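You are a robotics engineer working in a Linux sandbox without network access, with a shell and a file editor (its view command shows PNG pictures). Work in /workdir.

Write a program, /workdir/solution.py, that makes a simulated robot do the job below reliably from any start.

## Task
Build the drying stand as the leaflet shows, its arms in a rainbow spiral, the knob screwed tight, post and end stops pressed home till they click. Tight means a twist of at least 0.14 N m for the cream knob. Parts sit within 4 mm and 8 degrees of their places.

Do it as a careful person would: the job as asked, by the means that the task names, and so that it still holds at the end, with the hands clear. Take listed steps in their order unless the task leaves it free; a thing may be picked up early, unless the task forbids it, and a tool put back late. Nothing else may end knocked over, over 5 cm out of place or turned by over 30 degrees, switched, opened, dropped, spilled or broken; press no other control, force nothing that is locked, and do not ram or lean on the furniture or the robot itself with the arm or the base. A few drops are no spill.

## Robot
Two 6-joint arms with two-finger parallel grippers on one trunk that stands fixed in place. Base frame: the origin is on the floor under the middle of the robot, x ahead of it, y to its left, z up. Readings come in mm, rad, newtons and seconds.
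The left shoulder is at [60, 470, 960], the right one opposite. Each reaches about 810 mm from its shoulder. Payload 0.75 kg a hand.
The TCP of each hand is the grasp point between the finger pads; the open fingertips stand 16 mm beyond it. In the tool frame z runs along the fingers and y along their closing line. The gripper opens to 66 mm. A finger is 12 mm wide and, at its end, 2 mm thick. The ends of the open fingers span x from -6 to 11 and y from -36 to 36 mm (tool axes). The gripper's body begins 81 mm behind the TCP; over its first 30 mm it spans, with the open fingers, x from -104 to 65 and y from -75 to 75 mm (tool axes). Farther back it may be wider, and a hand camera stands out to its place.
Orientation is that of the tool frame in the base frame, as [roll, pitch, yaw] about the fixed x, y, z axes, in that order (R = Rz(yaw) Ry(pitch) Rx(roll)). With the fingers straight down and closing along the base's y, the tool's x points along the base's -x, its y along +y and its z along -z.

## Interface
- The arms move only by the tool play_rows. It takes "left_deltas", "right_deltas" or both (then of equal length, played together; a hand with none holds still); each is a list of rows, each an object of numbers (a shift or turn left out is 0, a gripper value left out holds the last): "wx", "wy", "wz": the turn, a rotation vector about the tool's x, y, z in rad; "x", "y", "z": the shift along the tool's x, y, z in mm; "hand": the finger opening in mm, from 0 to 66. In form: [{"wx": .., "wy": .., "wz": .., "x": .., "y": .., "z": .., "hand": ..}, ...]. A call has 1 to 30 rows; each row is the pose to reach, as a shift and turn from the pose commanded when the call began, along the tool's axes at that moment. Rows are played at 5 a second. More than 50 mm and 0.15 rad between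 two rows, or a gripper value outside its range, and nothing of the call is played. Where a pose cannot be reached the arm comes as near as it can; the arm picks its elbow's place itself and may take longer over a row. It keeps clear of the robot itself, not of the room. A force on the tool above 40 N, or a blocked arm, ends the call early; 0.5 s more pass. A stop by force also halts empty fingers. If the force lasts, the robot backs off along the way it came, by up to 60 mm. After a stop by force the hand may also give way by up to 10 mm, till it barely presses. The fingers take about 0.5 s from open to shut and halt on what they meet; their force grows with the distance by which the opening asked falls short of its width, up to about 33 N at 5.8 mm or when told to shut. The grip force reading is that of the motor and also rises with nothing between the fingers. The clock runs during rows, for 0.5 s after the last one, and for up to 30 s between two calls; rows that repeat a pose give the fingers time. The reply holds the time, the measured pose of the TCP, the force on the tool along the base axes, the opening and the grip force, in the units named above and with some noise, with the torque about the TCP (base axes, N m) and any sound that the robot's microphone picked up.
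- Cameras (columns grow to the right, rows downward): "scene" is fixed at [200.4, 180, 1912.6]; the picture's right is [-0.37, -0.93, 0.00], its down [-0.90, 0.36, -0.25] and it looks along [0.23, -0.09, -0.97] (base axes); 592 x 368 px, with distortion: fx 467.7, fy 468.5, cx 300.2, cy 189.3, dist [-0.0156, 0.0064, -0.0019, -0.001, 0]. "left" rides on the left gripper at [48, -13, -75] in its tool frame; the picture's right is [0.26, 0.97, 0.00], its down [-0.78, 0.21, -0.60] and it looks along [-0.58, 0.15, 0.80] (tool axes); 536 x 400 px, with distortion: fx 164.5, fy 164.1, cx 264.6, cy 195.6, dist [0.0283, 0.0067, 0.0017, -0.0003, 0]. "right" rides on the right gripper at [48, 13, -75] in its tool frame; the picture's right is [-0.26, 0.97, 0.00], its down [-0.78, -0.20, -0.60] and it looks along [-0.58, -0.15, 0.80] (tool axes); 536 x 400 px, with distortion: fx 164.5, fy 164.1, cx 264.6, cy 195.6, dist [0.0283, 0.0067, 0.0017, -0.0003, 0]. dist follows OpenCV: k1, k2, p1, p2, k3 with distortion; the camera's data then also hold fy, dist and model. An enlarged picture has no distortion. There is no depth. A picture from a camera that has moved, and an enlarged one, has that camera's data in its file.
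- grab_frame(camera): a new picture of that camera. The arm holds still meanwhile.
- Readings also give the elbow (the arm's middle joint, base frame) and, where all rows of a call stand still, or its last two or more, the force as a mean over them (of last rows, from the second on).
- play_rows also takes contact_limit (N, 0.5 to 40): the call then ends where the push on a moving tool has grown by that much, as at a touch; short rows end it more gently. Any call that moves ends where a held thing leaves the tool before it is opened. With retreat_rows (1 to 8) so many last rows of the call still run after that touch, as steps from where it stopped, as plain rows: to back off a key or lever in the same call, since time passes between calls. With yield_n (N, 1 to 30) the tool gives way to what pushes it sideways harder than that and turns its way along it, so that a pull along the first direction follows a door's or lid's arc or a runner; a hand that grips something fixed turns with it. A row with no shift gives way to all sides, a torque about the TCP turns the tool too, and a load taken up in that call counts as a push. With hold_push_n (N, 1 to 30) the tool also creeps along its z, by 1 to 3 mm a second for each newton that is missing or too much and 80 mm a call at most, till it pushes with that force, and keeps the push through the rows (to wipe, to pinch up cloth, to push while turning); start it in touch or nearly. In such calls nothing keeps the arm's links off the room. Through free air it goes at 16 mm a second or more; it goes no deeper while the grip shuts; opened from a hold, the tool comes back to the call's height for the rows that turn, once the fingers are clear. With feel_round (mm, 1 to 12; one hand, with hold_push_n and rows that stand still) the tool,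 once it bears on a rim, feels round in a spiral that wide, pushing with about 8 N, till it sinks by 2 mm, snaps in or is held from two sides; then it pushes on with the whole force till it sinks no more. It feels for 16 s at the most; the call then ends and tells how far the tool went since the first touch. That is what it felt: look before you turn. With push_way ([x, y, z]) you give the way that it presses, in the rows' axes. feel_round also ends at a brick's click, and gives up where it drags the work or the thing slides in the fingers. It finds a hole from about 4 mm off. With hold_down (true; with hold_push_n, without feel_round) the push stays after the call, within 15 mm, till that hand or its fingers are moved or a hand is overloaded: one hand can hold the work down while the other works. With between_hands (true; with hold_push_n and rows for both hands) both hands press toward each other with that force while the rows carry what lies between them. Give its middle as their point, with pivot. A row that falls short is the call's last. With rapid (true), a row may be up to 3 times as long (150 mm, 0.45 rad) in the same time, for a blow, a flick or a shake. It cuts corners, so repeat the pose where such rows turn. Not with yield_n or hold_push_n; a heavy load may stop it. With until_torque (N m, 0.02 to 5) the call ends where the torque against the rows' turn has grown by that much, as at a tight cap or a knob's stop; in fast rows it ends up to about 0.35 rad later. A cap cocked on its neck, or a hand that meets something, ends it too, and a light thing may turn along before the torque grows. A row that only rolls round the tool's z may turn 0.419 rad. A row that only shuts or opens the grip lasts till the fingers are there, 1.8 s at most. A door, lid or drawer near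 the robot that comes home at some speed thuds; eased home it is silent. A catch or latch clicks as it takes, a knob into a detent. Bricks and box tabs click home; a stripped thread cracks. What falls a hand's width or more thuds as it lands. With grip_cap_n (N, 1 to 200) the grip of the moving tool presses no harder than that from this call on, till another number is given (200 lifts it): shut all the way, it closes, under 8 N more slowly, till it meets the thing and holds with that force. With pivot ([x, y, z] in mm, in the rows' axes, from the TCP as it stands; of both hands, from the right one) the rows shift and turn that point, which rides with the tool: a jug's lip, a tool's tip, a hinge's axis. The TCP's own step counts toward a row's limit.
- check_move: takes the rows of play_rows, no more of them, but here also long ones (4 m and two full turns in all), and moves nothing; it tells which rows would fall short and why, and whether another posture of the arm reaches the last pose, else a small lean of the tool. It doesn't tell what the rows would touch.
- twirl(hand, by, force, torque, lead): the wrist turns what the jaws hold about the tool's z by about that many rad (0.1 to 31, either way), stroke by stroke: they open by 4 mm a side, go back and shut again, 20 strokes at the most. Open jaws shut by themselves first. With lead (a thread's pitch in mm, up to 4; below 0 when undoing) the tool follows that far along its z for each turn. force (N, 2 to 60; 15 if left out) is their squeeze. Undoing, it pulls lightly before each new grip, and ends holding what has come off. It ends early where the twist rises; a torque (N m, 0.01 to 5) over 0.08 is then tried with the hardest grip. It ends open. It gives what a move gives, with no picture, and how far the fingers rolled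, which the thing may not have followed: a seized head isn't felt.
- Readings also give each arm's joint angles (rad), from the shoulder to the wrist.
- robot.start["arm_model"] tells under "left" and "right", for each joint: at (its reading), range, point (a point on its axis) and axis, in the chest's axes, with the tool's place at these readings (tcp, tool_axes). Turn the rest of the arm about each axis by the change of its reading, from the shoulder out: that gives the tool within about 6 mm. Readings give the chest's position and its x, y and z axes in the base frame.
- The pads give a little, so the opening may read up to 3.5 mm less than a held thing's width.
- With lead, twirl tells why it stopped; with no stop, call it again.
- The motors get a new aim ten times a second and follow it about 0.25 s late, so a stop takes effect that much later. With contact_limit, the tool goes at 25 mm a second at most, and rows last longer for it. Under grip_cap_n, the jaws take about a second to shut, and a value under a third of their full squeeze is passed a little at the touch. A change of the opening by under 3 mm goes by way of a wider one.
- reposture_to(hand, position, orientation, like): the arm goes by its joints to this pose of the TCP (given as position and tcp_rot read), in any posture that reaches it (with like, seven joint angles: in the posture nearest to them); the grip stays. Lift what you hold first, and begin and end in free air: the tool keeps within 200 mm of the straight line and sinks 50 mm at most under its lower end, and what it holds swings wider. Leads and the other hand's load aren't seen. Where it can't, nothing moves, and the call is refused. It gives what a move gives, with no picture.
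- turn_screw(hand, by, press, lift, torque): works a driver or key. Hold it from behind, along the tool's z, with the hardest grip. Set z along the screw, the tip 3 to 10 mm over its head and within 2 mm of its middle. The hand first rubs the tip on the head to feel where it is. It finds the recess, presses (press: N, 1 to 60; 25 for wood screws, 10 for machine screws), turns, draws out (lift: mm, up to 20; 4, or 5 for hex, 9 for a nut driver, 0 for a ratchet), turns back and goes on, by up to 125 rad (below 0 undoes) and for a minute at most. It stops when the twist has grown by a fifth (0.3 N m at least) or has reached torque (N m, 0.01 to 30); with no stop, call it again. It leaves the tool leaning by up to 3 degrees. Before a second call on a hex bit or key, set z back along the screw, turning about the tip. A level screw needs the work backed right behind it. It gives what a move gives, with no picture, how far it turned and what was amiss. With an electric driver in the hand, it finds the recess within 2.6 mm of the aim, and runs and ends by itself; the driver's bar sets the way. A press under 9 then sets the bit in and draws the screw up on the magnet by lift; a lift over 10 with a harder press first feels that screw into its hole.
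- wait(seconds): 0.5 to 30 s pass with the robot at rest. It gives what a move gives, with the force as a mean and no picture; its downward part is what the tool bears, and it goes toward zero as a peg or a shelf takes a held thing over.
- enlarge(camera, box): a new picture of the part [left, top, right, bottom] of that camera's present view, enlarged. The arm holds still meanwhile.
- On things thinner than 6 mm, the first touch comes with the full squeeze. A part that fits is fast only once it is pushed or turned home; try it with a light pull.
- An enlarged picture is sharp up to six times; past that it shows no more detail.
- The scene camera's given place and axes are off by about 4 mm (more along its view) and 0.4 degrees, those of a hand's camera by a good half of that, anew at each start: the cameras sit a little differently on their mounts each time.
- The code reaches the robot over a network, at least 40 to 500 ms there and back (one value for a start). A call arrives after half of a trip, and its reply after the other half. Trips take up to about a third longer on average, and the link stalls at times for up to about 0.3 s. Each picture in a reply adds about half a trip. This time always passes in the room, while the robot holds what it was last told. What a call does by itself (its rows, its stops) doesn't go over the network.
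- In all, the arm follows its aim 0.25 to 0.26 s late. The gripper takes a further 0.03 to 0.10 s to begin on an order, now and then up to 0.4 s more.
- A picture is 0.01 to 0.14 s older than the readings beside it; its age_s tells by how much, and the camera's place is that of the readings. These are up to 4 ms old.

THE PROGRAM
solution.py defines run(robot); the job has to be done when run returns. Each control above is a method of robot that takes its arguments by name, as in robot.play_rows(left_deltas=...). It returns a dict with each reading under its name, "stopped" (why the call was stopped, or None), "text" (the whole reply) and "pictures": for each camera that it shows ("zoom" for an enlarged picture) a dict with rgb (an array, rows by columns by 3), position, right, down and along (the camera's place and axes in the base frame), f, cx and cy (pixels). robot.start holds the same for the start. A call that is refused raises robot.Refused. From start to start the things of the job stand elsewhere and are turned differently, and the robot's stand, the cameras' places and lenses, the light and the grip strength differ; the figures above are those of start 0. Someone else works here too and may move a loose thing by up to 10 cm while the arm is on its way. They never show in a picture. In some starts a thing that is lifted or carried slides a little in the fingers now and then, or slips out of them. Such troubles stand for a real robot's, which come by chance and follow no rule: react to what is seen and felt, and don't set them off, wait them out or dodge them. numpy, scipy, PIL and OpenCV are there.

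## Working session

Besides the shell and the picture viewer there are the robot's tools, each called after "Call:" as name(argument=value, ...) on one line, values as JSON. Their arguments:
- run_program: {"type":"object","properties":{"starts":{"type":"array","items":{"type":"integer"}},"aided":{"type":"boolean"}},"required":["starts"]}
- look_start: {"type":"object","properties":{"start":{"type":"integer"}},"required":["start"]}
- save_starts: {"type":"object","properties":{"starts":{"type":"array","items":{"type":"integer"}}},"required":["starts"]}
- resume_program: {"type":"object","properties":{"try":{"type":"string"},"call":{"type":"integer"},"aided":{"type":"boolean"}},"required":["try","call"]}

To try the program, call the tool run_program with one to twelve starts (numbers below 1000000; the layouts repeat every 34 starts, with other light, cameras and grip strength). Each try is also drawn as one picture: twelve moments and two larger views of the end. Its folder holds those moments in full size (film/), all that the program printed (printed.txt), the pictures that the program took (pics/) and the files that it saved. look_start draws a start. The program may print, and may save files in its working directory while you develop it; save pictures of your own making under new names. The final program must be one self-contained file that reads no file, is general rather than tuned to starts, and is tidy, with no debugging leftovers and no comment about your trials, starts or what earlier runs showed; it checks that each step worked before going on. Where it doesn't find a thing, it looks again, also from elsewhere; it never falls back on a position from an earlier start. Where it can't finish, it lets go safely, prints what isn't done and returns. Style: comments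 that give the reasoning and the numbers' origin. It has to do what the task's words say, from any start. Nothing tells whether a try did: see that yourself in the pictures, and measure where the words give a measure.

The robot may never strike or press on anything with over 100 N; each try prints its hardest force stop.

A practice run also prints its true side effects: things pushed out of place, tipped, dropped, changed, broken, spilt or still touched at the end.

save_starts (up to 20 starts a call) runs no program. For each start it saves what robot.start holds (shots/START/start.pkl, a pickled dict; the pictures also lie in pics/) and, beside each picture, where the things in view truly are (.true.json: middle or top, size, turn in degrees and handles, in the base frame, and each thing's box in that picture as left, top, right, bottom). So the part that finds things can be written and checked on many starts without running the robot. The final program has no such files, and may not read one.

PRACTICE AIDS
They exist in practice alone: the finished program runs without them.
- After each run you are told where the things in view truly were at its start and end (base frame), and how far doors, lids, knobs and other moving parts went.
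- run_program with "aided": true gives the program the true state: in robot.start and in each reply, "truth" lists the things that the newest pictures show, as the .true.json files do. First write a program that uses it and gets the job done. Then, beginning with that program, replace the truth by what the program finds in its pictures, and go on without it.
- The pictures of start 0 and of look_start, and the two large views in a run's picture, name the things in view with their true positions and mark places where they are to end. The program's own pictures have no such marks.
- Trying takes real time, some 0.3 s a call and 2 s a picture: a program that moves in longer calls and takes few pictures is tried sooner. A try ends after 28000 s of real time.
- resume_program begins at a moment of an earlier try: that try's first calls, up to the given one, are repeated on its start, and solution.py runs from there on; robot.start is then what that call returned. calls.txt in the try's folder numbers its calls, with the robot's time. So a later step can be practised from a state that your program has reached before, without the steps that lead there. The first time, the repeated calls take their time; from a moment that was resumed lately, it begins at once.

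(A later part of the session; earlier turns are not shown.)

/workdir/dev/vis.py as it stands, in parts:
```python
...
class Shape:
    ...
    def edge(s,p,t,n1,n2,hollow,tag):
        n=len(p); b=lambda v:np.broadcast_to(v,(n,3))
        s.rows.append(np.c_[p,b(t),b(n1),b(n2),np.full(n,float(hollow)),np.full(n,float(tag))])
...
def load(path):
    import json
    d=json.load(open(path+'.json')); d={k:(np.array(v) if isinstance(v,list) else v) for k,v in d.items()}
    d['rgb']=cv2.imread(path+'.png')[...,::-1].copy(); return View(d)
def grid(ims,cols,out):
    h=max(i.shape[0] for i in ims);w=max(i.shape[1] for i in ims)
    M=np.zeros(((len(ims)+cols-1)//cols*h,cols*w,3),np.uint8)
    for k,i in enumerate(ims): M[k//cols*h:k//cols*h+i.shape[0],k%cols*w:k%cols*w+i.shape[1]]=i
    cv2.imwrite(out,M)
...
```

Call:
run_program(starts=[0,1,2,3,5,8,11,14,17,19], aided=true)

```text
start 0: the program ran to its end; ended at 50 s after 73 calls; force stops 0; side effects: none; picture: runs/011_start0/film.png
truly, at the start (base frame, mm): cream stand foot middle [545.0, 40.0, 756.0], turned -90.0 degrees; white drip dish middle [549.0, 419.0, 745.0], turned 91.0 degrees; white sleeve middle [566.0, 222.0, 766.0], turned -96.0 degrees; red stand arm middle [445.0, -230.0, 747.0], turned -90.0 degrees; orange stand arm middle [371.0, 400.0, 747.0], turned 90.0 degrees; yellow stand arm middle [510.0, -230.0, 747.0], turned -90.0 degrees; green stand arm middle [458.0, 178.0, 747.0], turned -179.0 degrees; blue stand arm middle [374.0, -164.0, 747.0], turned -86.0 degrees; purple stand arm middle [445.0, 310.0, 747.0], turned 90.0 degrees; steel collar middle [581.0, -85.0, 740.0], turned -52.0 degrees; steel post middle [380.0, 33.0, 755.0], turned 176.0 degrees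; white end stop middle [585.0, -160.0, 746.0], turned -90.0 degrees; white end stop middle [585.0, -210.0, 746.0], turned -90.0 degrees; white end stop middle [585.0, -260.0, 746.0], turned -90.0 degrees; white end stop middle [645.0, -160.0, 746.0], turned -90.0 degrees; white end stop middle [645.0, -210.0, 746.0], turned -90.0 degrees
truly, at the end (base frame, mm): cream stand foot middle [545.0, 40.0, 756.0], turned -90.0 degrees; white drip dish middle [549.0, 419.0, 745.0], turned 91.0 degrees; white sleeve middle [566.0, 222.0, 766.0], turned -96.0 degrees; red stand arm middle [445.0, -230.0, 747.0], turned -90.0 degrees; orange stand arm middle [371.0, 400.0, 747.0], turned 90.0 degrees; yellow stand arm middle [510.0, -230.0, 747.0], turned -90.0 degrees; green stand arm middle [458.0, 178.0, 747.0], turned -179.0 degrees; blue stand arm middle [374.0, -164.0, 747.0], turned -86.0 degrees; purple stand arm middle [445.0, 310.0, 747.0], turned 90.0 degrees; steel collar middle [581.0, -85.0, 740.0], turned -52.0 degrees; steel post middle [380.0, 33.0, 755.0], turned 176.0 degrees; white end stop middle [585.0, -160.0, 746.0], turned -90.0 degrees; white end stop middle [585.0, -210.0, 746.0], turned -90.0 degrees; white end stop middle [585.0, -260.0, 746.0], turned -90.0 degrees; white end stop middle [645.0, -160.0, 746.0], turned -90.0 degrees; white end stop middle [645.0, -210.0, 746.0], turned -90.0 degrees
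0 right [-6.  8. -8.  1.  5. -7.] None
0 left [ 4. -9. -5.  4.  5. -6.] None
1 right [ -5. -13.  13.  -5.  -5.  10.] None
1 left [-10. -12.  11.   9.   3.  -8.] None
2 right [-3. -7.  1. -0. 10. -3.] None
2 left [ 4. 14. -5. -8.  0. 11.] None
3 right [-2. 14. -6.  0. -4.  3.] None
3 left [ -1.  10. -14.  -1.   9.   3.] None
4 right [-9. 11. 10.  0. -6.  4.] None
4 left [  0. -15.  16.  -1.  -1.  -1.] None
5 right [ -6.  10. -14.  -5.   8.  -5.] None
5 left [  3. -14.  -1.  -8.  -3.  19.] None
6 right [ -2. -11.  11.   2.  -2.   3.] None
6 left [ -3. -15.  18.  -4.  -1.   1.] None
7 right [  8. -13.   8. -10.   1.  12.] None
7 left [-7. -0. -3.  5. -1. -3.] None
8 right [-7. 17. -9.  2.  2.  0.] None
8 left [ -7.   9. -10.   1.  -1.   1.] None

start 1: the program ran to its end; ended at 74 s after 73 calls; force stops 0; side effects: none; picture: runs/011_start1/film.png
truly, at the start (base frame, mm): cream stand foot middle [578.0, 44.0, 756.0], turned 28.0 degrees; white drip dish middle [654.0, 415.0, 745.0], turned 119.0 degrees; white sleeve middle [442.0, 125.0, 766.0], turned -139.0 degrees; red stand arm middle [445.0, -230.0, 747.0], turned -90.0 degrees; orange stand arm middle [373.0, 282.0, 747.0], turned 108.0 degrees; yellow stand arm middle [510.0, -230.0, 747.0], turned -90.0 degrees; green stand arm middle [510.0, 310.0, 747.0], turned 90.0 degrees; blue stand arm middle [380.0, -230.0, 747.0], turned -90.0 degrees; purple stand arm middle [445.0, 310.0, 747.0], turned 90.0 degrees; steel collar middle [536.0, -417.0, 734.0], turned 162.0 degrees; steel post middle [380.0, 33.0, 755.0], turned 177.0 degrees; white end stop middle [585.0, -160.0, 746.0], turned -90.0 degrees; white end stop middle [585.0, -210.0, 746.0], turned -90.0 degrees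; white end stop middle [585.0, -260.0, 746.0], turned -90.0 degrees; white end stop middle [645.0, -160.0, 746.0], turned -90.0 degrees; white end stop middle [645.0, -210.0, 746.0], turned -90.0 degrees
truly, at the end (base frame, mm): cream stand foot middle [578.0, 44.0, 756.0], turned 28.0 degrees; white drip dish middle [654.0, 415.0, 745.0], turned 119.0 degrees; white sleeve middle [442.0, 125.0, 766.0], turned -139.0 degrees; red stand arm middle [445.0, -230.0, 747.0], turned -90.0 degrees; orange stand arm middle [373.0, 282.0, 747.0], turned 108.0 degrees; yellow stand arm middle [510.0, -230.0, 747.0], turned -90.0 degrees; green stand arm middle [510.0, 310.0, 747.0], turned 90.0 degrees; blue stand arm middle [380.0, -230.0, 747.0], turned -90.0 degrees; purple stand arm middle [445.0, 310.0, 747.0], turned 90.0 degrees; steel collar middle [536.0, -417.0, 734.0], turned 162.0 degrees; steel post middle [380.0, 33.0, 755.0], turned 177.0 degrees; white end stop middle [585.0, -160.0, 746.0], turned -90.0 degrees; white end stop middle [585.0, -210.0, 746.0], turned -90.0 degrees; white end stop middle [585.0, -260.0, 746.0], turned -90.0 degrees; white end stop middle [645.0, -160.0, 746.0], turned -90.0 degrees; white end stop middle [645.0, -210.0, 746.0], turned -90.0 degrees
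0 right [ 6.  7. -9. -1.  7.  4.] None
0 left [ 5. -9. -9. -0.  6. -1.] None
1 right [-6. -9.  9. -5. -5.  8.] None
1 left [ -1. -13.   9.   0.   8.  10.] None
2 right [  1. -11.   8.  -8.   3.   7.] None
2 left [ 2. 11. -4. -5. -2.  6.] None
3 right [ -5.  13. -10.   3.   2.  -5.] None
3 left [ -9.   3.  -7.   4.   4. -15.] None
4 right [-4. 14.  3. -0. -2.  6.] None
4 left [-1. -9. 14. -6. -9. -4.] None
5 right [-5.  7. -8. -1.  7. -4.] None
5 left [-2. -9. -4. -2. -2.  5.] None
6 right [ -8. -13.   9.   7.  -1.  -7.] None
6 left [-2. -7.  8. -1.  0. -0.] None
7 right [  7.  -8.  -1. -11.  10.  16.] None
7 left [ -3.   5. -13.   4.  -1.  -7.] None
8 right [-4. 11. -8. -3.  4. 11.] None
8 left [ -1.   9. -10.  -1.   3.   8.] None

start 2: the program ran to its end; ended at 80 s after 73 calls; force stops 0; side effects: none; picture: runs/011_start2/film.png
truly, at the start (base frame, mm): cream stand foot middle [423.0, 65.0, 756.0], turned 1.0 degrees; white drip dish middle [515.0, 425.0, 745.0], turned -90.0 degrees; white sleeve middle [346.0, 179.0, 766.0], turned 167.0 degrees; red stand arm middle [345.0, -180.0, 747.0], turned -90.0 degrees; orange stand arm middle [251.0, 343.0, 747.0], turned -88.0 degrees; yellow stand arm middle [410.0, -180.0, 747.0], turned -90.0 degrees; green stand arm middle [435.0, 284.0, 747.0], turned -81.0 degrees; blue stand arm middle [280.0, -180.0, 747.0], turned -90.0 degrees; purple stand arm middle [364.0, 429.0, 747.0], turned 20.0 degrees; steel collar middle [353.0, -310.0, 740.0], turned -152.0 degrees; steel post middle [280.0, 83.0, 755.0], turned 176.0 degrees; white end stop middle [485.0, -110.0, 746.0], turned -90.0 degrees; white end stop middle [485.0, -160.0, 746.0], turned -90.0 degrees; white end stop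 middle [485.0, -210.0, 746.0], turned -90.0 degrees; white end stop middle [545.0, -110.0, 746.0], turned -90.0 degrees; white end stop middle [545.0, -160.0, 746.0], turned -90.0 degrees
truly, at the end (base frame, mm): cream stand foot middle [423.0, 65.0, 756.0], turned 1.0 degrees; white drip dish middle [515.0, 425.0, 745.0], turned -90.0 degrees; white sleeve middle [346.0, 179.0, 766.0], turned 167.0 degrees; red stand arm middle [345.0, -180.0, 747.0], turned -90.0 degrees; orange stand arm middle [251.0, 343.0, 747.0], turned -88.0 degrees; yellow stand arm middle [410.0, -180.0, 747.0], turned -90.0 degrees; green stand arm middle [435.0, 284.0, 747.0], turned -81.0 degrees; blue stand arm middle [280.0, -180.0, 747.0], turned -90.0 degrees; purple stand arm middle [364.0, 429.0, 747.0], turned 20.0 degrees; steel collar middle [353.0, -310.0, 740.0], turned -152.0 degrees; steel post middle [280.0, 83.0, 755.0], turned 176.0 degrees; white end stop middle [485.0, -110.0, 746.0], turned -90.0 degrees; white end stop middle [485.0, -160.0, 746.0], turned -90.0 degrees; white end stop middle [485.0, -210.0, 746.0], turned -90.0 degrees; white end stop middle [545.0, -110.0, 746.0], turned -90.0 degrees; white end stop middle [545.0, -160.0, 746.0], turned -90.0 degrees
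0 right [  4.   6. -10.  -4.   9.   4.] None
0 left [ 5. -8. -5.  4.  8. -8.] None
1 right [ -6. -10.   7.  -4.   1.   2.] None
1 left [ -2. -13.  12.  -4.   2.  12.] None
2 right [ -4. -10.   7.   2.   1.  -4.] None
2 left [ 3. 13. -2. -1. -5.  2.] None
3 right [-4. 10. -6.  7.  0. -5.] None
3 left [-6.  4. -6.  6.  1. -9.] None
4 right [-6. 12.  1. -3.  8.  7.] None
4 left [-0. -9.  6. -3.  4. -3.] None
5 right [-3.  5. -7. -3.  1. -2.] None
5 left [ -3. -10.  -6.  -9.   3.   7.] None
6 right [ -8.  -8.   6.   8.  -0. -11.] None
6 left [-4. -9.  8.  0.  1. -4.] None
7 right [  5. -11.   8.  -4.   2.   8.] None
7 left [-4.  6. -6.  4.  5. -6.] None
8 right [-5. 12. -3. -3. -5.  2.] None
8 left [-5.  6. -6. -4.  5.  9.] None

start 3: the program ran to its end; ended at 51 s after 73 calls; force stops 0; side effects: none; picture: runs/011_start3/film.png
truly, at the start (base frame, mm): cream stand foot middle [522.0, 18.0, 756.0], turned 149.0 degrees; white drip dish middle [605.0, 404.0, 745.0], turned -2.0 degrees; white sleeve middle [645.0, 20.0, 766.0], turned -3.0 degrees; red stand arm middle [445.0, -280.0, 747.0], turned -90.0 degrees; orange stand arm middle [377.0, 281.0, 747.0], turned 73.0 degrees; yellow stand arm middle [510.0, -280.0, 747.0], turned -90.0 degrees; green stand arm middle [510.0, 260.0, 747.0], turned 90.0 degrees; blue stand arm middle [338.0, -288.0, 747.0], turned -85.0 degrees; purple stand arm middle [445.0, 260.0, 747.0], turned 90.0 degrees; steel collar middle [442.0, -380.0, 740.0], turned 85.0 degrees; steel post middle [380.0, -17.0, 755.0], turned 177.0 degrees; white end stop middle [607.0, -200.0, 746.0], turned -118.0 degrees; white end stop middle [585.0, -260.0, 746.0], turned -90.0 degrees; white end stop middle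 [585.0, -310.0, 746.0], turned -90.0 degrees; white end stop middle [645.0, -210.0, 746.0], turned -90.0 degrees; white end stop middle [645.0, -260.0, 746.0], turned -90.0 degrees
truly, at the end (base frame, mm): cream stand foot middle [522.0, 18.0, 756.0], turned 149.0 degrees; white drip dish middle [605.0, 404.0, 745.0], turned -2.0 degrees; white sleeve middle [645.0, 20.0, 766.0], turned -3.0 degrees; red stand arm middle [445.0, -280.0, 747.0], turned -90.0 degrees; orange stand arm middle [377.0, 281.0, 747.0], turned 73.0 degrees; yellow stand arm middle [510.0, -280.0, 747.0], turned -90.0 degrees; green stand arm middle [510.0, 260.0, 747.0], turned 90.0 degrees; blue stand arm middle [338.0, -288.0, 747.0], turned -85.0 degrees; purple stand arm middle [445.0, 260.0, 747.0], turned 90.0 degrees; steel collar middle [442.0, -380.0, 740.0], turned 85.0 degrees; steel post middle [380.0, -17.0, 755.0], turned 177.0 degrees; white end stop middle [607.0, -200.0, 746.0], turned -118.0 degrees; white end stop middle [585.0, -260.0, 746.0], turned -90.0 degrees; white end stop middle [585.0, -310.0, 746.0], turned -90.0 degrees; white end stop middle [645.0, -210.0, 746.0], turned -90.0 degrees; white end stop middle [645.0, -260.0, 746.0], turned -90.0 degrees
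0 right [ 6.  8. -8. -4.  4. 14.] None
0 left [  2. -13.  -3.   5.  -2.  -5.] None
1 right [-4. -6.  3. -3.  4.  8.] None
1 left [-3. -9.  2.  7.  8. -4.] None
2 right [-4. -8.  7.  4.  2. -4.] None
2 left [ 3. 11. -1. -1. -2. -3.] None
3 right [ -5.  10.  -9.   4.   3. -10.] None
3 left [ -9.   9.  -8.   7.  -1. -10.] None
4 right [-4. 10. 10.  1. -1.  6.] None
4 left [-3. -8.  1. -1.  5. -4.] None
5 right [-0.  2. -6. -6.  4. -2.] None
5 left [ -4.  -8. -11.  -6.   8.  10.] None
6 right [-1. -9.  8.  1.  3.  1.] None
6 left [ -5. -13.  10.   5.   3.  -5.] None
7 right [  4. -12.   9.  -3.   3.   6.] None
7 left [-0. -1. -4.  4. -1. -3.] None
8 right [ -3.  15. -11.  -2.   5.   7.] None
8 left [-3.  5. -5. -1.  0.  1.] None

start 5: the program ran to its end; ended at 88 s after 73 calls; force stops 0; side effects: none; picture: runs/011_start5/film.png
truly, at the start (base frame, mm): cream stand foot middle [475.0, 58.0, 756.0], turned 138.0 degrees; white drip dish middle [583.0, 420.0, 745.0], turned -113.0 degrees; white sleeve middle [309.0, 196.0, 766.0], turned 26.0 degrees; red stand arm middle [395.0, -230.0, 747.0], turned -90.0 degrees; orange stand arm middle [330.0, 310.0, 747.0], turned 90.0 degrees; yellow stand arm middle [460.0, -230.0, 747.0], turned -90.0 degrees; green stand arm middle [468.0, 350.0, 747.0], turned 89.0 degrees; blue stand arm middle [330.0, -230.0, 747.0], turned -90.0 degrees; purple stand arm middle [381.0, 256.0, 747.0], turned 88.0 degrees; steel collar middle [591.0, -280.0, 740.0], turned 88.0 degrees; steel post middle [330.0, 33.0, 755.0], turned 177.0 degrees; white end stop middle [536.0, -134.0, 746.0], turned 60.0 degrees; white end stop middle [535.0, -210.0, 746.0], turned -90.0 degrees; white end stop middle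 [535.0, -260.0, 746.0], turned -90.0 degrees; white end stop middle [595.0, -160.0, 746.0], turned -90.0 degrees; white end stop middle [595.0, -210.0, 746.0], turned -90.0 degrees
truly, at the end (base frame, mm): cream stand foot middle [475.0, 58.0, 756.0], turned 138.0 degrees; white drip dish middle [583.0, 420.0, 745.0], turned -113.0 degrees; white sleeve middle [309.0, 196.0, 766.0], turned 26.0 degrees; red stand arm middle [395.0, -230.0, 747.0], turned -90.0 degrees; orange stand arm middle [330.0, 310.0, 747.0], turned 90.0 degrees; yellow stand arm middle [460.0, -230.0, 747.0], turned -90.0 degrees; green stand arm middle [468.0, 350.0, 747.0], turned 89.0 degrees; blue stand arm middle [330.0, -230.0, 747.0], turned -90.0 degrees; purple stand arm middle [381.0, 256.0, 747.0], turned 88.0 degrees; steel collar middle [591.0, -280.0, 740.0], turned 88.0 degrees; steel post middle [330.0, 33.0, 755.0], turned 177.0 degrees; white end stop middle [536.0, -134.0, 746.0], turned 60.0 degrees; white end stop middle [535.0, -210.0, 746.0], turned -90.0 degrees; white end stop middle [535.0, -260.0, 746.0], turned -90.0 degrees; white end stop middle [595.0, -160.0, 746.0], turned -90.0 degrees; white end stop middle [595.0, -210.0, 746.0], turned -90.0 degrees
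0 right [ 4.  6. -4.  0.  2.  2.] None
0 left [  6. -10.  -7.   2.   7.  -0.] None
1 right [ -3. -13.  12.  -6.  -3.  11.] None
1 left [-5. -8. -0. -2. 11.  4.] None
2 right [ -0. -10.   9.   2.  -1.  -4.] None
2 left [ 2. 12.  3.  2. -9. -4.] None
3 right [-3. 11. -7.  4. -1. -6.] None
3 left [-3.  3. -6.  2.  1. -6.] None
4 right [-6.  8. 10. -0. -0.  5.] None
4 left [ -2. -12.  10.   4.  -1. -11.] None
5 right [-5. -2.  5. -0. -4. -8.] None
5 left [ -0. -10.  -7.  -3.   2.   7.] None
6 right [-4. -9.  8.  3.  4. -2.] None
6 left [ -6. -13.   9.   5.   2.  -7.] None
7 right [ 6. -8.  3. -9.  9. 13.] None
7 left [-6.  2. -6.  5. -3. -2.] None
8 right [-8. 16. -7.  5.  4. -0.] None
8 left [-8.  4. -4.  2.  1.  2.] None

start 8: the program ran to its end; ended at 51 s after 73 calls; force stops 0; side effects: none; picture: runs/011_start8/film.png
truly, at the start (base frame, mm): cream stand foot middle [419.0, 133.0, 756.0], turned -66.0 degrees; white drip dish middle [507.0, 477.0, 745.0], turned -82.0 degrees; white sleeve middle [634.0, 364.0, 760.0], turned 90.0 degrees; red stand arm middle [345.0, -180.0, 747.0], turned -90.0 degrees; orange stand arm middle [280.0, 360.0, 747.0], turned 90.0 degrees; yellow stand arm middle [410.0, -180.0, 747.0], turned -90.0 degrees; green stand arm middle [410.0, 360.0, 747.0], turned 90.0 degrees; blue stand arm middle [270.0, -157.0, 747.0], turned -84.0 degrees; purple stand arm middle [345.0, 360.0, 747.0], turned 90.0 degrees; steel collar middle [582.0, 26.0, 740.0], turned 175.0 degrees; steel post middle [280.0, 83.0, 755.0], turned 177.0 degrees; white end stop middle [485.0, -110.0, 746.0], turned -90.0 degrees; white end stop middle [485.0, -160.0, 746.0], turned -90.0 degrees; white end stop middle [485.0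, -210.0, 746.0], turned -90.0 degrees; white end stop middle [545.0, -110.0, 746.0], turned -90.0 degrees; white end stop middle [545.0, -160.0, 746.0], turned -90.0 degrees
truly, at the end (base frame, mm): cream stand foot middle [419.0, 133.0, 756.0], turned -66.0 degrees; white drip dish middle [507.0, 477.0, 745.0], turned -82.0 degrees; white sleeve middle [634.0, 364.0, 760.0], turned 90.0 degrees; red stand arm middle [345.0, -180.0, 747.0], turned -90.0 degrees; orange stand arm middle [280.0, 360.0, 747.0], turned 90.0 degrees; yellow stand arm middle [410.0, -180.0, 747.0], turned -90.0 degrees; green stand arm middle [410.0, 360.0, 747.0], turned 90.0 degrees; blue stand arm middle [270.0, -157.0, 747.0], turned -84.0 degrees; purple stand arm middle [345.0, 360.0, 747.0], turned 90.0 degrees; steel collar middle [582.0, 26.0, 740.0], turned 175.0 degrees; steel post middle [280.0, 83.0, 755.0], turned 177.0 degrees; white end stop middle [485.0, -110.0, 746.0], turned -90.0 degrees; white end stop middle [485.0, -160.0, 746.0], turned -90.0 degrees; white end stop middle [485.0, -210.0, 746.0], turned -90.0 degrees; white end stop middle [545.0, -110.0, 746.0], turned -90.0 degrees; white end stop middle [545.0, -160.0, 746.0], turned -90.0 degrees
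0 right [ 2.  9. -7.  1.  6.  0.] None
0 left [ 4. -8. -9.  2.  8. -6.] None
1 right [ -2. -11.  10.  -3.  -4.   4.] None
1 left [ -1. -10.   4.   0.   6.   3.] None
2 right [ -4. -11.   8.   4.   4.  -4.] None
2 left [ 4. 13. -4. -5.  3.  6.] None
3 right [-2. 14. -8.  2.  1.  1.] None
3 left [ -6.   4.  -5.   8.  -2. -11.] None
4 right [-5. 10.  8.  1.  2.  4.] None
4 left [ -4. -12.   8.   1.   1.  -6.] None
5 right [-3.  8. -9. -3.  9. -2.] None
5 left [ -5. -11.  -4.  -2.  -2.   1.] None
6 right [ -5. -12.   9.   8.   1. -11.] None
6 left [ -6. -10.   8.   5.   0.  -7.] None
7 right [  4. -12.   8.  -4.   5.   6.] None
7 left [-5.  5. -5.  7.  1. -8.] None
8 right [-5. 16. -8.  3.  3.  1.] None
8 left [-7.  8. -8. -2.  3.  7.] None

start 11: the program ran to its end; ended at 58 s after 73 calls; force stops 0; side effects: none; picture: runs/011_start11/film.png
truly, at the start (base frame, mm): cream stand foot middle [498.0, 4.0, 756.0], turned -178.0 degrees; white drip dish middle [600.0, 226.0, 745.0], turned 2.0 degrees; white sleeve middle [602.0, -2.0, 766.0], turned -157.0 degrees; red stand arm middle [395.0, -280.0, 747.0], turned -90.0 degrees; orange stand arm middle [329.0, 271.0, 747.0], turned -20.0 degrees; yellow stand arm middle [460.0, -280.0, 747.0], turned -90.0 degrees; green stand arm middle [460.0, 260.0, 747.0], turned 90.0 degrees; blue stand arm middle [332.0, -252.0, 747.0], turned -104.0 degrees; purple stand arm middle [406.0, 151.0, 747.0], turned -2.0 degrees; steel collar middle [408.0, -445.0, 739.0], turned -60.0 degrees; steel post middle [330.0, -17.0, 755.0], turned 176.0 degrees; white end stop middle [537.0, -178.0, 746.0], turned 40.0 degrees; white end stop middle [535.0, -260.0, 746.0], turned -90.0 degrees; white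 end stop middle [506.0, -351.0, 746.0], turned 14.0 degrees; white end stop middle [595.0, -210.0, 746.0], turned -90.0 degrees; white end stop middle [595.0, -260.0, 746.0], turned -90.0 degrees
truly, at the end (base frame, mm): cream stand foot middle [498.0, 4.0, 756.0], turned -178.0 degrees; white drip dish middle [600.0, 226.0, 745.0], turned 2.0 degrees; white sleeve middle [602.0, -2.0, 766.0], turned -157.0 degrees; red stand arm middle [395.0, -280.0, 747.0], turned -90.0 degrees; orange stand arm middle [329.0, 271.0, 747.0], turned -20.0 degrees; yellow stand arm middle [460.0, -280.0, 747.0], turned -90.0 degrees; green stand arm middle [460.0, 260.0, 747.0], turned 90.0 degrees; blue stand arm middle [332.0, -252.0, 747.0], turned -104.0 degrees; purple stand arm middle [406.0, 151.0, 747.0], turned -2.0 degrees; steel collar middle [408.0, -445.0, 739.0], turned -60.0 degrees; steel post middle [330.0, -17.0, 755.0], turned 176.0 degrees; white end stop middle [537.0, -178.0, 746.0], turned 40.0 degrees; white end stop middle [535.0, -260.0, 746.0], turned -90.0 degrees; white end stop middle [506.0, -351.0, 746.0], turned 14.0 degrees; white end stop middle [595.0, -210.0, 746.0], turned -90.0 degrees; white end stop middle [595.0, -260.0, 746.0], turned -90.0 degrees
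0 right [ 3.  5. -5. -1.  1.  1.] None
0 left [ -6. -12.  -6.   8.   2. -12.] None
1 right [ -3. -12.   9.  -7.   2.  12.] None
1 left [-4. -8.  2.  5. 10.  5.] None
2 right [ 0. -8.  8. -2.  1.  1.] None
2 left [ 5. 12. -3. -4. -5.  2.] None
3 right [ -4.  10.  -7.   4.  -2. -10.] None
3 left [ -6.   9. -11.   5.   4.  -9.] None
4 right [ 3.  8. 12. -7. -6. 13.] None
4 left [-1. -9. 10. -1. -5. -9.] None
5 right [-0.  5. -2. -0. -3. -8.] None
5 left [ -5.  -7. -11.  -3.   4.   2.] None
6 right [ -6. -12.  11.   5.   1. -10.] None
6 left [-4. -8.  5.  1.  6. -9.] None
7 right [  5. -10.   2.  -8.  11.   9.] None
7 left [-3. -0.  1. -1. -7. -1.] None
8 right [-5. 13. -8.  2. -2.  6.] None
8 left [-5.  7. -4.  4. -2.  1.] None

start 14: the program ran to its end; ended at 78 s after 73 calls; force stops 0; side effects: none; picture: runs/011_start14/film.png
truly, at the start (base frame, mm): cream stand foot middle [571.0, -98.0, 756.0], turned 49.0 degrees; white drip dish middle [557.0, 187.0, 745.0], turned 179.0 degrees; white sleeve middle [605.0, 68.0, 766.0], turned -176.0 degrees; red stand arm middle [395.0, -330.0, 747.0], turned -90.0 degrees; orange stand arm middle [379.0, 110.0, 747.0], turned 3.0 degrees; yellow stand arm middle [460.0, -330.0, 747.0], turned -90.0 degrees; green stand arm middle [460.0, 210.0, 747.0], turned 90.0 degrees; blue stand arm middle [274.0, -231.0, 746.0], turned -90.0 degrees; purple stand arm middle [343.0, 233.0, 747.0], turned 117.0 degrees; steel collar middle [440.0, -481.0, 740.0], turned -103.0 degrees; steel post middle [330.0, -67.0, 755.0], turned 176.0 degrees; white end stop middle [535.0, -260.0, 746.0], turned -90.0 degrees; white end stop middle [535.0, -310.0, 746.0], turned -90.0 degrees; white end stop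 middle [520.0, -380.0, 746.0], turned -149.0 degrees; white end stop middle [595.0, -260.0, 746.0], turned -90.0 degrees; white end stop middle [595.0, -310.0, 746.0], turned -90.0 degrees
truly, at the end (base frame, mm): cream stand foot middle [571.0, -98.0, 756.0], turned 49.0 degrees; white drip dish middle [557.0, 187.0, 745.0], turned 179.0 degrees; white sleeve middle [605.0, 68.0, 766.0], turned -176.0 degrees; red stand arm middle [395.0, -330.0, 747.0], turned -90.0 degrees; orange stand arm middle [379.0, 110.0, 747.0], turned 3.0 degrees; yellow stand arm middle [460.0, -330.0, 747.0], turned -90.0 degrees; green stand arm middle [460.0, 210.0, 747.0], turned 90.0 degrees; blue stand arm middle [274.0, -231.0, 746.0], turned -90.0 degrees; purple stand arm middle [343.0, 233.0, 747.0], turned 117.0 degrees; steel collar middle [440.0, -481.0, 740.0], turned -103.0 degrees; steel post middle [330.0, -67.0, 755.0], turned 176.0 degrees; white end stop middle [535.0, -260.0, 746.0], turned -90.0 degrees; white end stop middle [535.0, -310.0, 746.0], turned -90.0 degrees; white end stop middle [520.0, -380.0, 746.0], turned -149.0 degrees; white end stop middle [595.0, -260.0, 746.0], turned -90.0 degrees; white end stop middle [595.0, -310.0, 746.0], turned -90.0 degrees
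0 right [  3.   9. -11.  -0.   8.  -1.] None
0 left [-6.  1. -8.  5.  4. -7.] None
1 right [-7. -7. 10. -3. -5.  6.] None
1 left [-2. -8.  0.  0. 14.  3.] None
2 right [ -4. -12.   7.   2.   7.  -5.] None
2 left [ 5. 13. -1. -1. -6.  1.] None
3 right [ -6.  12. -10.   7.   2.  -8.] None
3 left [-2.  4. -4.  4. -2. -1.] None
4 right [-7.  2. 19. -3. -3.  3.] None
4 left [ 1. -6. 10.  1. -5. -6.] None
5 right [-5.  1. -1. -3. -1. -2.] None
5 left [ -2.  -9.  -7. -10.   3.   9.] None
6 right [ -3. -10.   5.   3.   5.  -3.] None
6 left [-5. -7.  5.  0.  4. -5.] None
7 right [  7. -12.   6. -11.   4.  17.] None
7 left [ -8.   6.  -2.   8. -11.  -5.] None
8 right [-6. 15. -8.  0. -6.  6.] None
8 left [-1.  8. -6. -2. -2.  4.] None

start 17: the program ran to its end; ended at 60 s after 73 calls; force stops 0; side effects: none; picture: runs/011_start17/film.png
truly, at the start (base frame, mm): cream stand foot middle [540.0, -44.0, 756.0], turned 19.0 degrees; white drip dish middle [630.0, 341.0, 745.0], turned -69.0 degrees; white sleeve middle [456.0, 89.0, 766.0], turned -80.0 degrees; red stand arm middle [395.0, -280.0, 747.0], turned -90.0 degrees; orange stand arm middle [346.0, 246.0, 747.0], turned -94.0 degrees; yellow stand arm middle [460.0, -280.0, 747.0], turned -90.0 degrees; green stand arm middle [460.0, 260.0, 747.0], turned 90.0 degrees; blue stand arm middle [330.0, -280.0, 747.0], turned -90.0 degrees; purple stand arm middle [395.0, 260.0, 747.0], turned 90.0 degrees; steel collar middle [409.0, -384.0, 740.0], turned -133.0 degrees; steel post middle [330.0, -17.0, 755.0], turned 176.0 degrees; white end stop middle [535.0, -210.0, 746.0], turned -90.0 degrees; white end stop middle [535.0, -260.0, 746.0], turned -90.0 degrees; white end stop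 middle [535.0, -310.0, 746.0], turned -90.0 degrees; white end stop middle [595.0, -210.0, 746.0], turned -90.0 degrees; white end stop middle [595.0, -260.0, 746.0], turned -90.0 degrees
truly, at the end (base frame, mm): cream stand foot middle [540.0, -44.0, 756.0], turned 19.0 degrees; white drip dish middle [630.0, 341.0, 745.0], turned -69.0 degrees; white sleeve middle [456.0, 89.0, 766.0], turned -80.0 degrees; red stand arm middle [395.0, -280.0, 747.0], turned -90.0 degrees; orange stand arm middle [346.0, 246.0, 747.0], turned -94.0 degrees; yellow stand arm middle [460.0, -280.0, 747.0], turned -90.0 degrees; green stand arm middle [460.0, 260.0, 747.0], turned 90.0 degrees; blue stand arm middle [330.0, -280.0, 747.0], turned -90.0 degrees; purple stand arm middle [395.0, 260.0, 747.0], turned 90.0 degrees; steel collar middle [409.0, -384.0, 740.0], turned -133.0 degrees; steel post middle [330.0, -17.0, 755.0], turned 176.0 degrees; white end stop middle [535.0, -210.0, 746.0], turned -90.0 degrees; white end stop middle [535.0, -260.0, 746.0], turned -90.0 degrees; white end stop middle [535.0, -310.0, 746.0], turned -90.0 degrees; white end stop middle [595.0, -210.0, 746.0], turned -90.0 degrees; white end stop middle [595.0, -260.0, 746.0], turned -90.0 degrees
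0 right [ 5.  7. -8. -3.  8.  7.] None
0 left [ 3. -8. -9.  3.  6. -5.] None
1 right [ -4. -11.   9.  -3.  -4.   3.] None
1 left [ -5. -10.   2.  15.  11.  -4.] None
2 right [ -2. -10.   8.  -1.   1.   0.] None
2 left [ 4. 12. -0. -2. -4.  4.] None
3 right [-2. 11. -5. -1. -3. -4.] None
3 left [-5.  4. -5. -1.  0. -4.] None
4 right [ 0.  6.  7. -3.  1.  8.] None
4 left [ -2. -11.  11.  -6.  -3.  -2.] None
5 right [-2.  5. -7.  0.  6. -1.] None
5 left [-5. -9. -7. -3.  2. -0.] None
6 right [-3. -9.  4.  4.  5. -6.] None
6 left [ -3. -10.  10.   2.   1. -12.] None
7 right [  4. -11.   5.  -8.   7.  14.] None
7 left [ -5.   7.  -6.   6.  -3. -11.] None
8 right [-4. 16. -9.  0.  2.  8.] None
8 left [-5.  6. -7.  0. -0.  3.] None

start 19: the program ran to its end; ended at 48 s after 73 calls; force stops 0; side effects: none; picture: runs/011_start19/film.png
truly, at the start (base frame, mm): cream stand foot middle [503.0, 17.0, 756.0], turned -173.0 degrees; white drip dish middle [651.0, 436.0, 745.0], turned -48.0 degrees; white sleeve middle [721.0, 188.0, 742.0], turned -86.0 degrees; red stand arm middle [445.0, -230.0, 747.0], turned -90.0 degrees; orange stand arm middle [348.0, 400.0, 747.0], turned 79.0 degrees; yellow stand arm middle [510.0, -230.0, 747.0], turned -90.0 degrees; green stand arm middle [513.0, 250.0, 747.0], turned 40.0 degrees; blue stand arm middle [361.0, -258.0, 747.0], turned -104.0 degrees; purple stand arm middle [398.0, 234.0, 747.0], turned 80.0 degrees; steel collar middle [498.0, -331.0, 740.0], turned -96.0 degrees; steel post middle [380.0, 33.0, 755.0], turned 176.0 degrees; white end stop middle [598.0, -147.0, 746.0], turned -109.0 degrees; white end stop middle [585.0, -210.0, 746.0], turned -90.0 degrees; white end stop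 middle [585.0, -260.0, 746.0], turned -90.0 degrees; white end stop middle [645.0, -160.0, 746.0], turned -90.0 degrees; white end stop middle [645.0, -210.0, 746.0], turned -90.0 degrees
truly, at the end (base frame, mm): cream stand foot middle [503.0, 17.0, 756.0], turned -173.0 degrees; white drip dish middle [651.0, 436.0, 745.0], turned -48.0 degrees; white sleeve middle [721.0, 188.0, 742.0], turned -86.0 degrees; red stand arm middle [445.0, -230.0, 747.0], turned -90.0 degrees; orange stand arm middle [348.0, 400.0, 747.0], turned 79.0 degrees; yellow stand arm middle [510.0, -230.0, 747.0], turned -90.0 degrees; green stand arm middle [513.0, 250.0, 747.0], turned 40.0 degrees; blue stand arm middle [361.0, -258.0, 747.0], turned -104.0 degrees; purple stand arm middle [398.0, 234.0, 747.0], turned 80.0 degrees; steel collar middle [498.0, -331.0, 740.0], turned -96.0 degrees; steel post middle [380.0, 33.0, 755.0], turned 176.0 degrees; white end stop middle [598.0, -147.0, 746.0], turned -109.0 degrees; white end stop middle [585.0, -210.0, 746.0], turned -90.0 degrees; white end stop middle [585.0, -260.0, 746.0], turned -90.0 degrees; white end stop middle [645.0, -160.0, 746.0], turned -90.0 degrees; white end stop middle [645.0, -210.0, 746.0], turned -90.0 degrees
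0 right [ 2.  8. -7. -4.  1.  4.] None
0 left [  8. -12.  -6.  -1.   2.   0.] None
1 right [ -3. -10.   9.  -5.  -0.   7.] None
1 left [ -6. -16.  13.   8.   3.  -7.] None
2 right [-4. -9.  9.  1.  5. -3.] None
2 left [  5.  11.   3.  -4. -10.   5.] None
3 right [ -5.  12. -13.   8.   1. -13.] None
3 left [ -9.   4.  -3.   1.  -0. -10.] None
4 right [-3.  8. 13. -4. -5.  4.] None
4 left [ -7. -10.   6.  -5.   2.  -3.] None
5 right [  3.  17. -19.  -2.   9.  -9.] None
5 left [-8. -9. -7. -6.  3. 10.] None
6 right [ -5. -10.   9.   4.   1.  -6.] None
6 left [ -6. -10.   9.   0.   1.  -3.] None
7 right [  3. -11.  12.   1.   1.   6.] None
7 left [-3. 13. -9.  1.  3. -3.] None
8 right [-5.  9. -3.  2. -3.  2.] None
8 left [-2.  3. -3. -0. -0.  7.] None
```

```bash
cd /workdir; cat runs/011_start0/printed.txt | head -20
```

```text
0 right [-6.  8. -8.  1.  5. -7.] None
0 left [ 4. -9. -5.  4.  5. -6.] None
1 right [ -5. -13.  13.  -5.  -5.  10.] None
1 left [-10. -12.  11.   9.   3.  -8.] None
2 right [-3. -7.  1. -0. 10. -3.] None
2 left [ 4. 14. -5. -8.  0. 11.] None
3 right [-2. 14. -6.  0. -4.  3.] None
3 left [ -1.  10. -14.  -1.   9.   3.] None
4 right [-9. 11. 10.  0. -6.  4.] None
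4 left [  0. -15.  16.  -1.  -1.  -1.] None
5 right [ -6.  10. -14.  -5.   8.  -5.] None
5 left [  3. -14.  -1.  -8.  -3.  19.] None
6 right [ -2. -11.  11.   2.  -2.   3.] None
6 left [ -3. -15.  18.  -4.  -1.   1.] None
7 right [  8. -13.   8. -10.   1.  12.] None
7 left [-7. -0. -3.  5. -1. -3.] None
8 right [-7. 17. -9.  2.  2.  0.] None
8 left [ -7.   9. -10.   1.  -1.   1.] None
```

```bash
cd /workdir/dev
python3 - <<'E'
import json,glob,pickle,cv2,numpy as np
from vis import grid
for s in range(20):
    seen={}
    for f in glob.glob(f'../shots/{s}/pics/*.true.json'):
        for t in json.load(open(f))['things']: seen[(t['name'],tuple(t['centre']))]=t
    print(s,[(t['name'],t['centre'],t['tilt'],t['foot_top_z']) for t in seen.values() if 'post' not in t['name'] and (t['tilt']>0 or t['foot_top_z'][0]!=736)])
ims=[]
for s,ks in ((19,(1,3,6,14)),(1,(2,6,9,12)),(2,(4,7,10,15))):
    st,log=pickle.load(open(f'../runs/011_start{s}/survey.pkl','rb'))
    for k in ks: ims.append(cv2.resize(cv2.imdecode(log[k][3][0]['rgb'],1)[...,::-1],None,fx=.8,fy=.8,interpolation=cv2.INTER_AREA))
grid(ims,4,'/tmp/a.png')
E
```

```text
0 []
1 [('steel collar', [536.0, -417.0, 734.0], 0, [730.0, 739.0])]
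2 []
3 []
4 []
5 []
6 []
7 []
8 [('white sleeve', [634.0, 364.0, 760.0], 0, [730.0, 790.0])]
9 []
10 [('steel collar', [375.0, -349.0, 738.0], 15, [728.0, 748.0])]
11 [('steel collar', [408.0, -445.0, 739.0], 20, [728.0, 750.0])]
12 [('steel collar', [500.0, -347.0, 739.0], 17, [728.0, 749.0])]
13 []
14 [('blue stand arm', [274.0, -231.0, 746.0], 19, [730.0, 761.0])]
15 [('steel collar', [276.0, -169.0, 739.0], 21, [728.0, 750.0])]
16 []
17 []
18 [('steel collar', [501.0, -342.0, 740.0], 24, [729.0, 751.0])]
19 [('white sleeve', [721.0, 188.0, 742.0], 90, [725.0, 759.0])]
```

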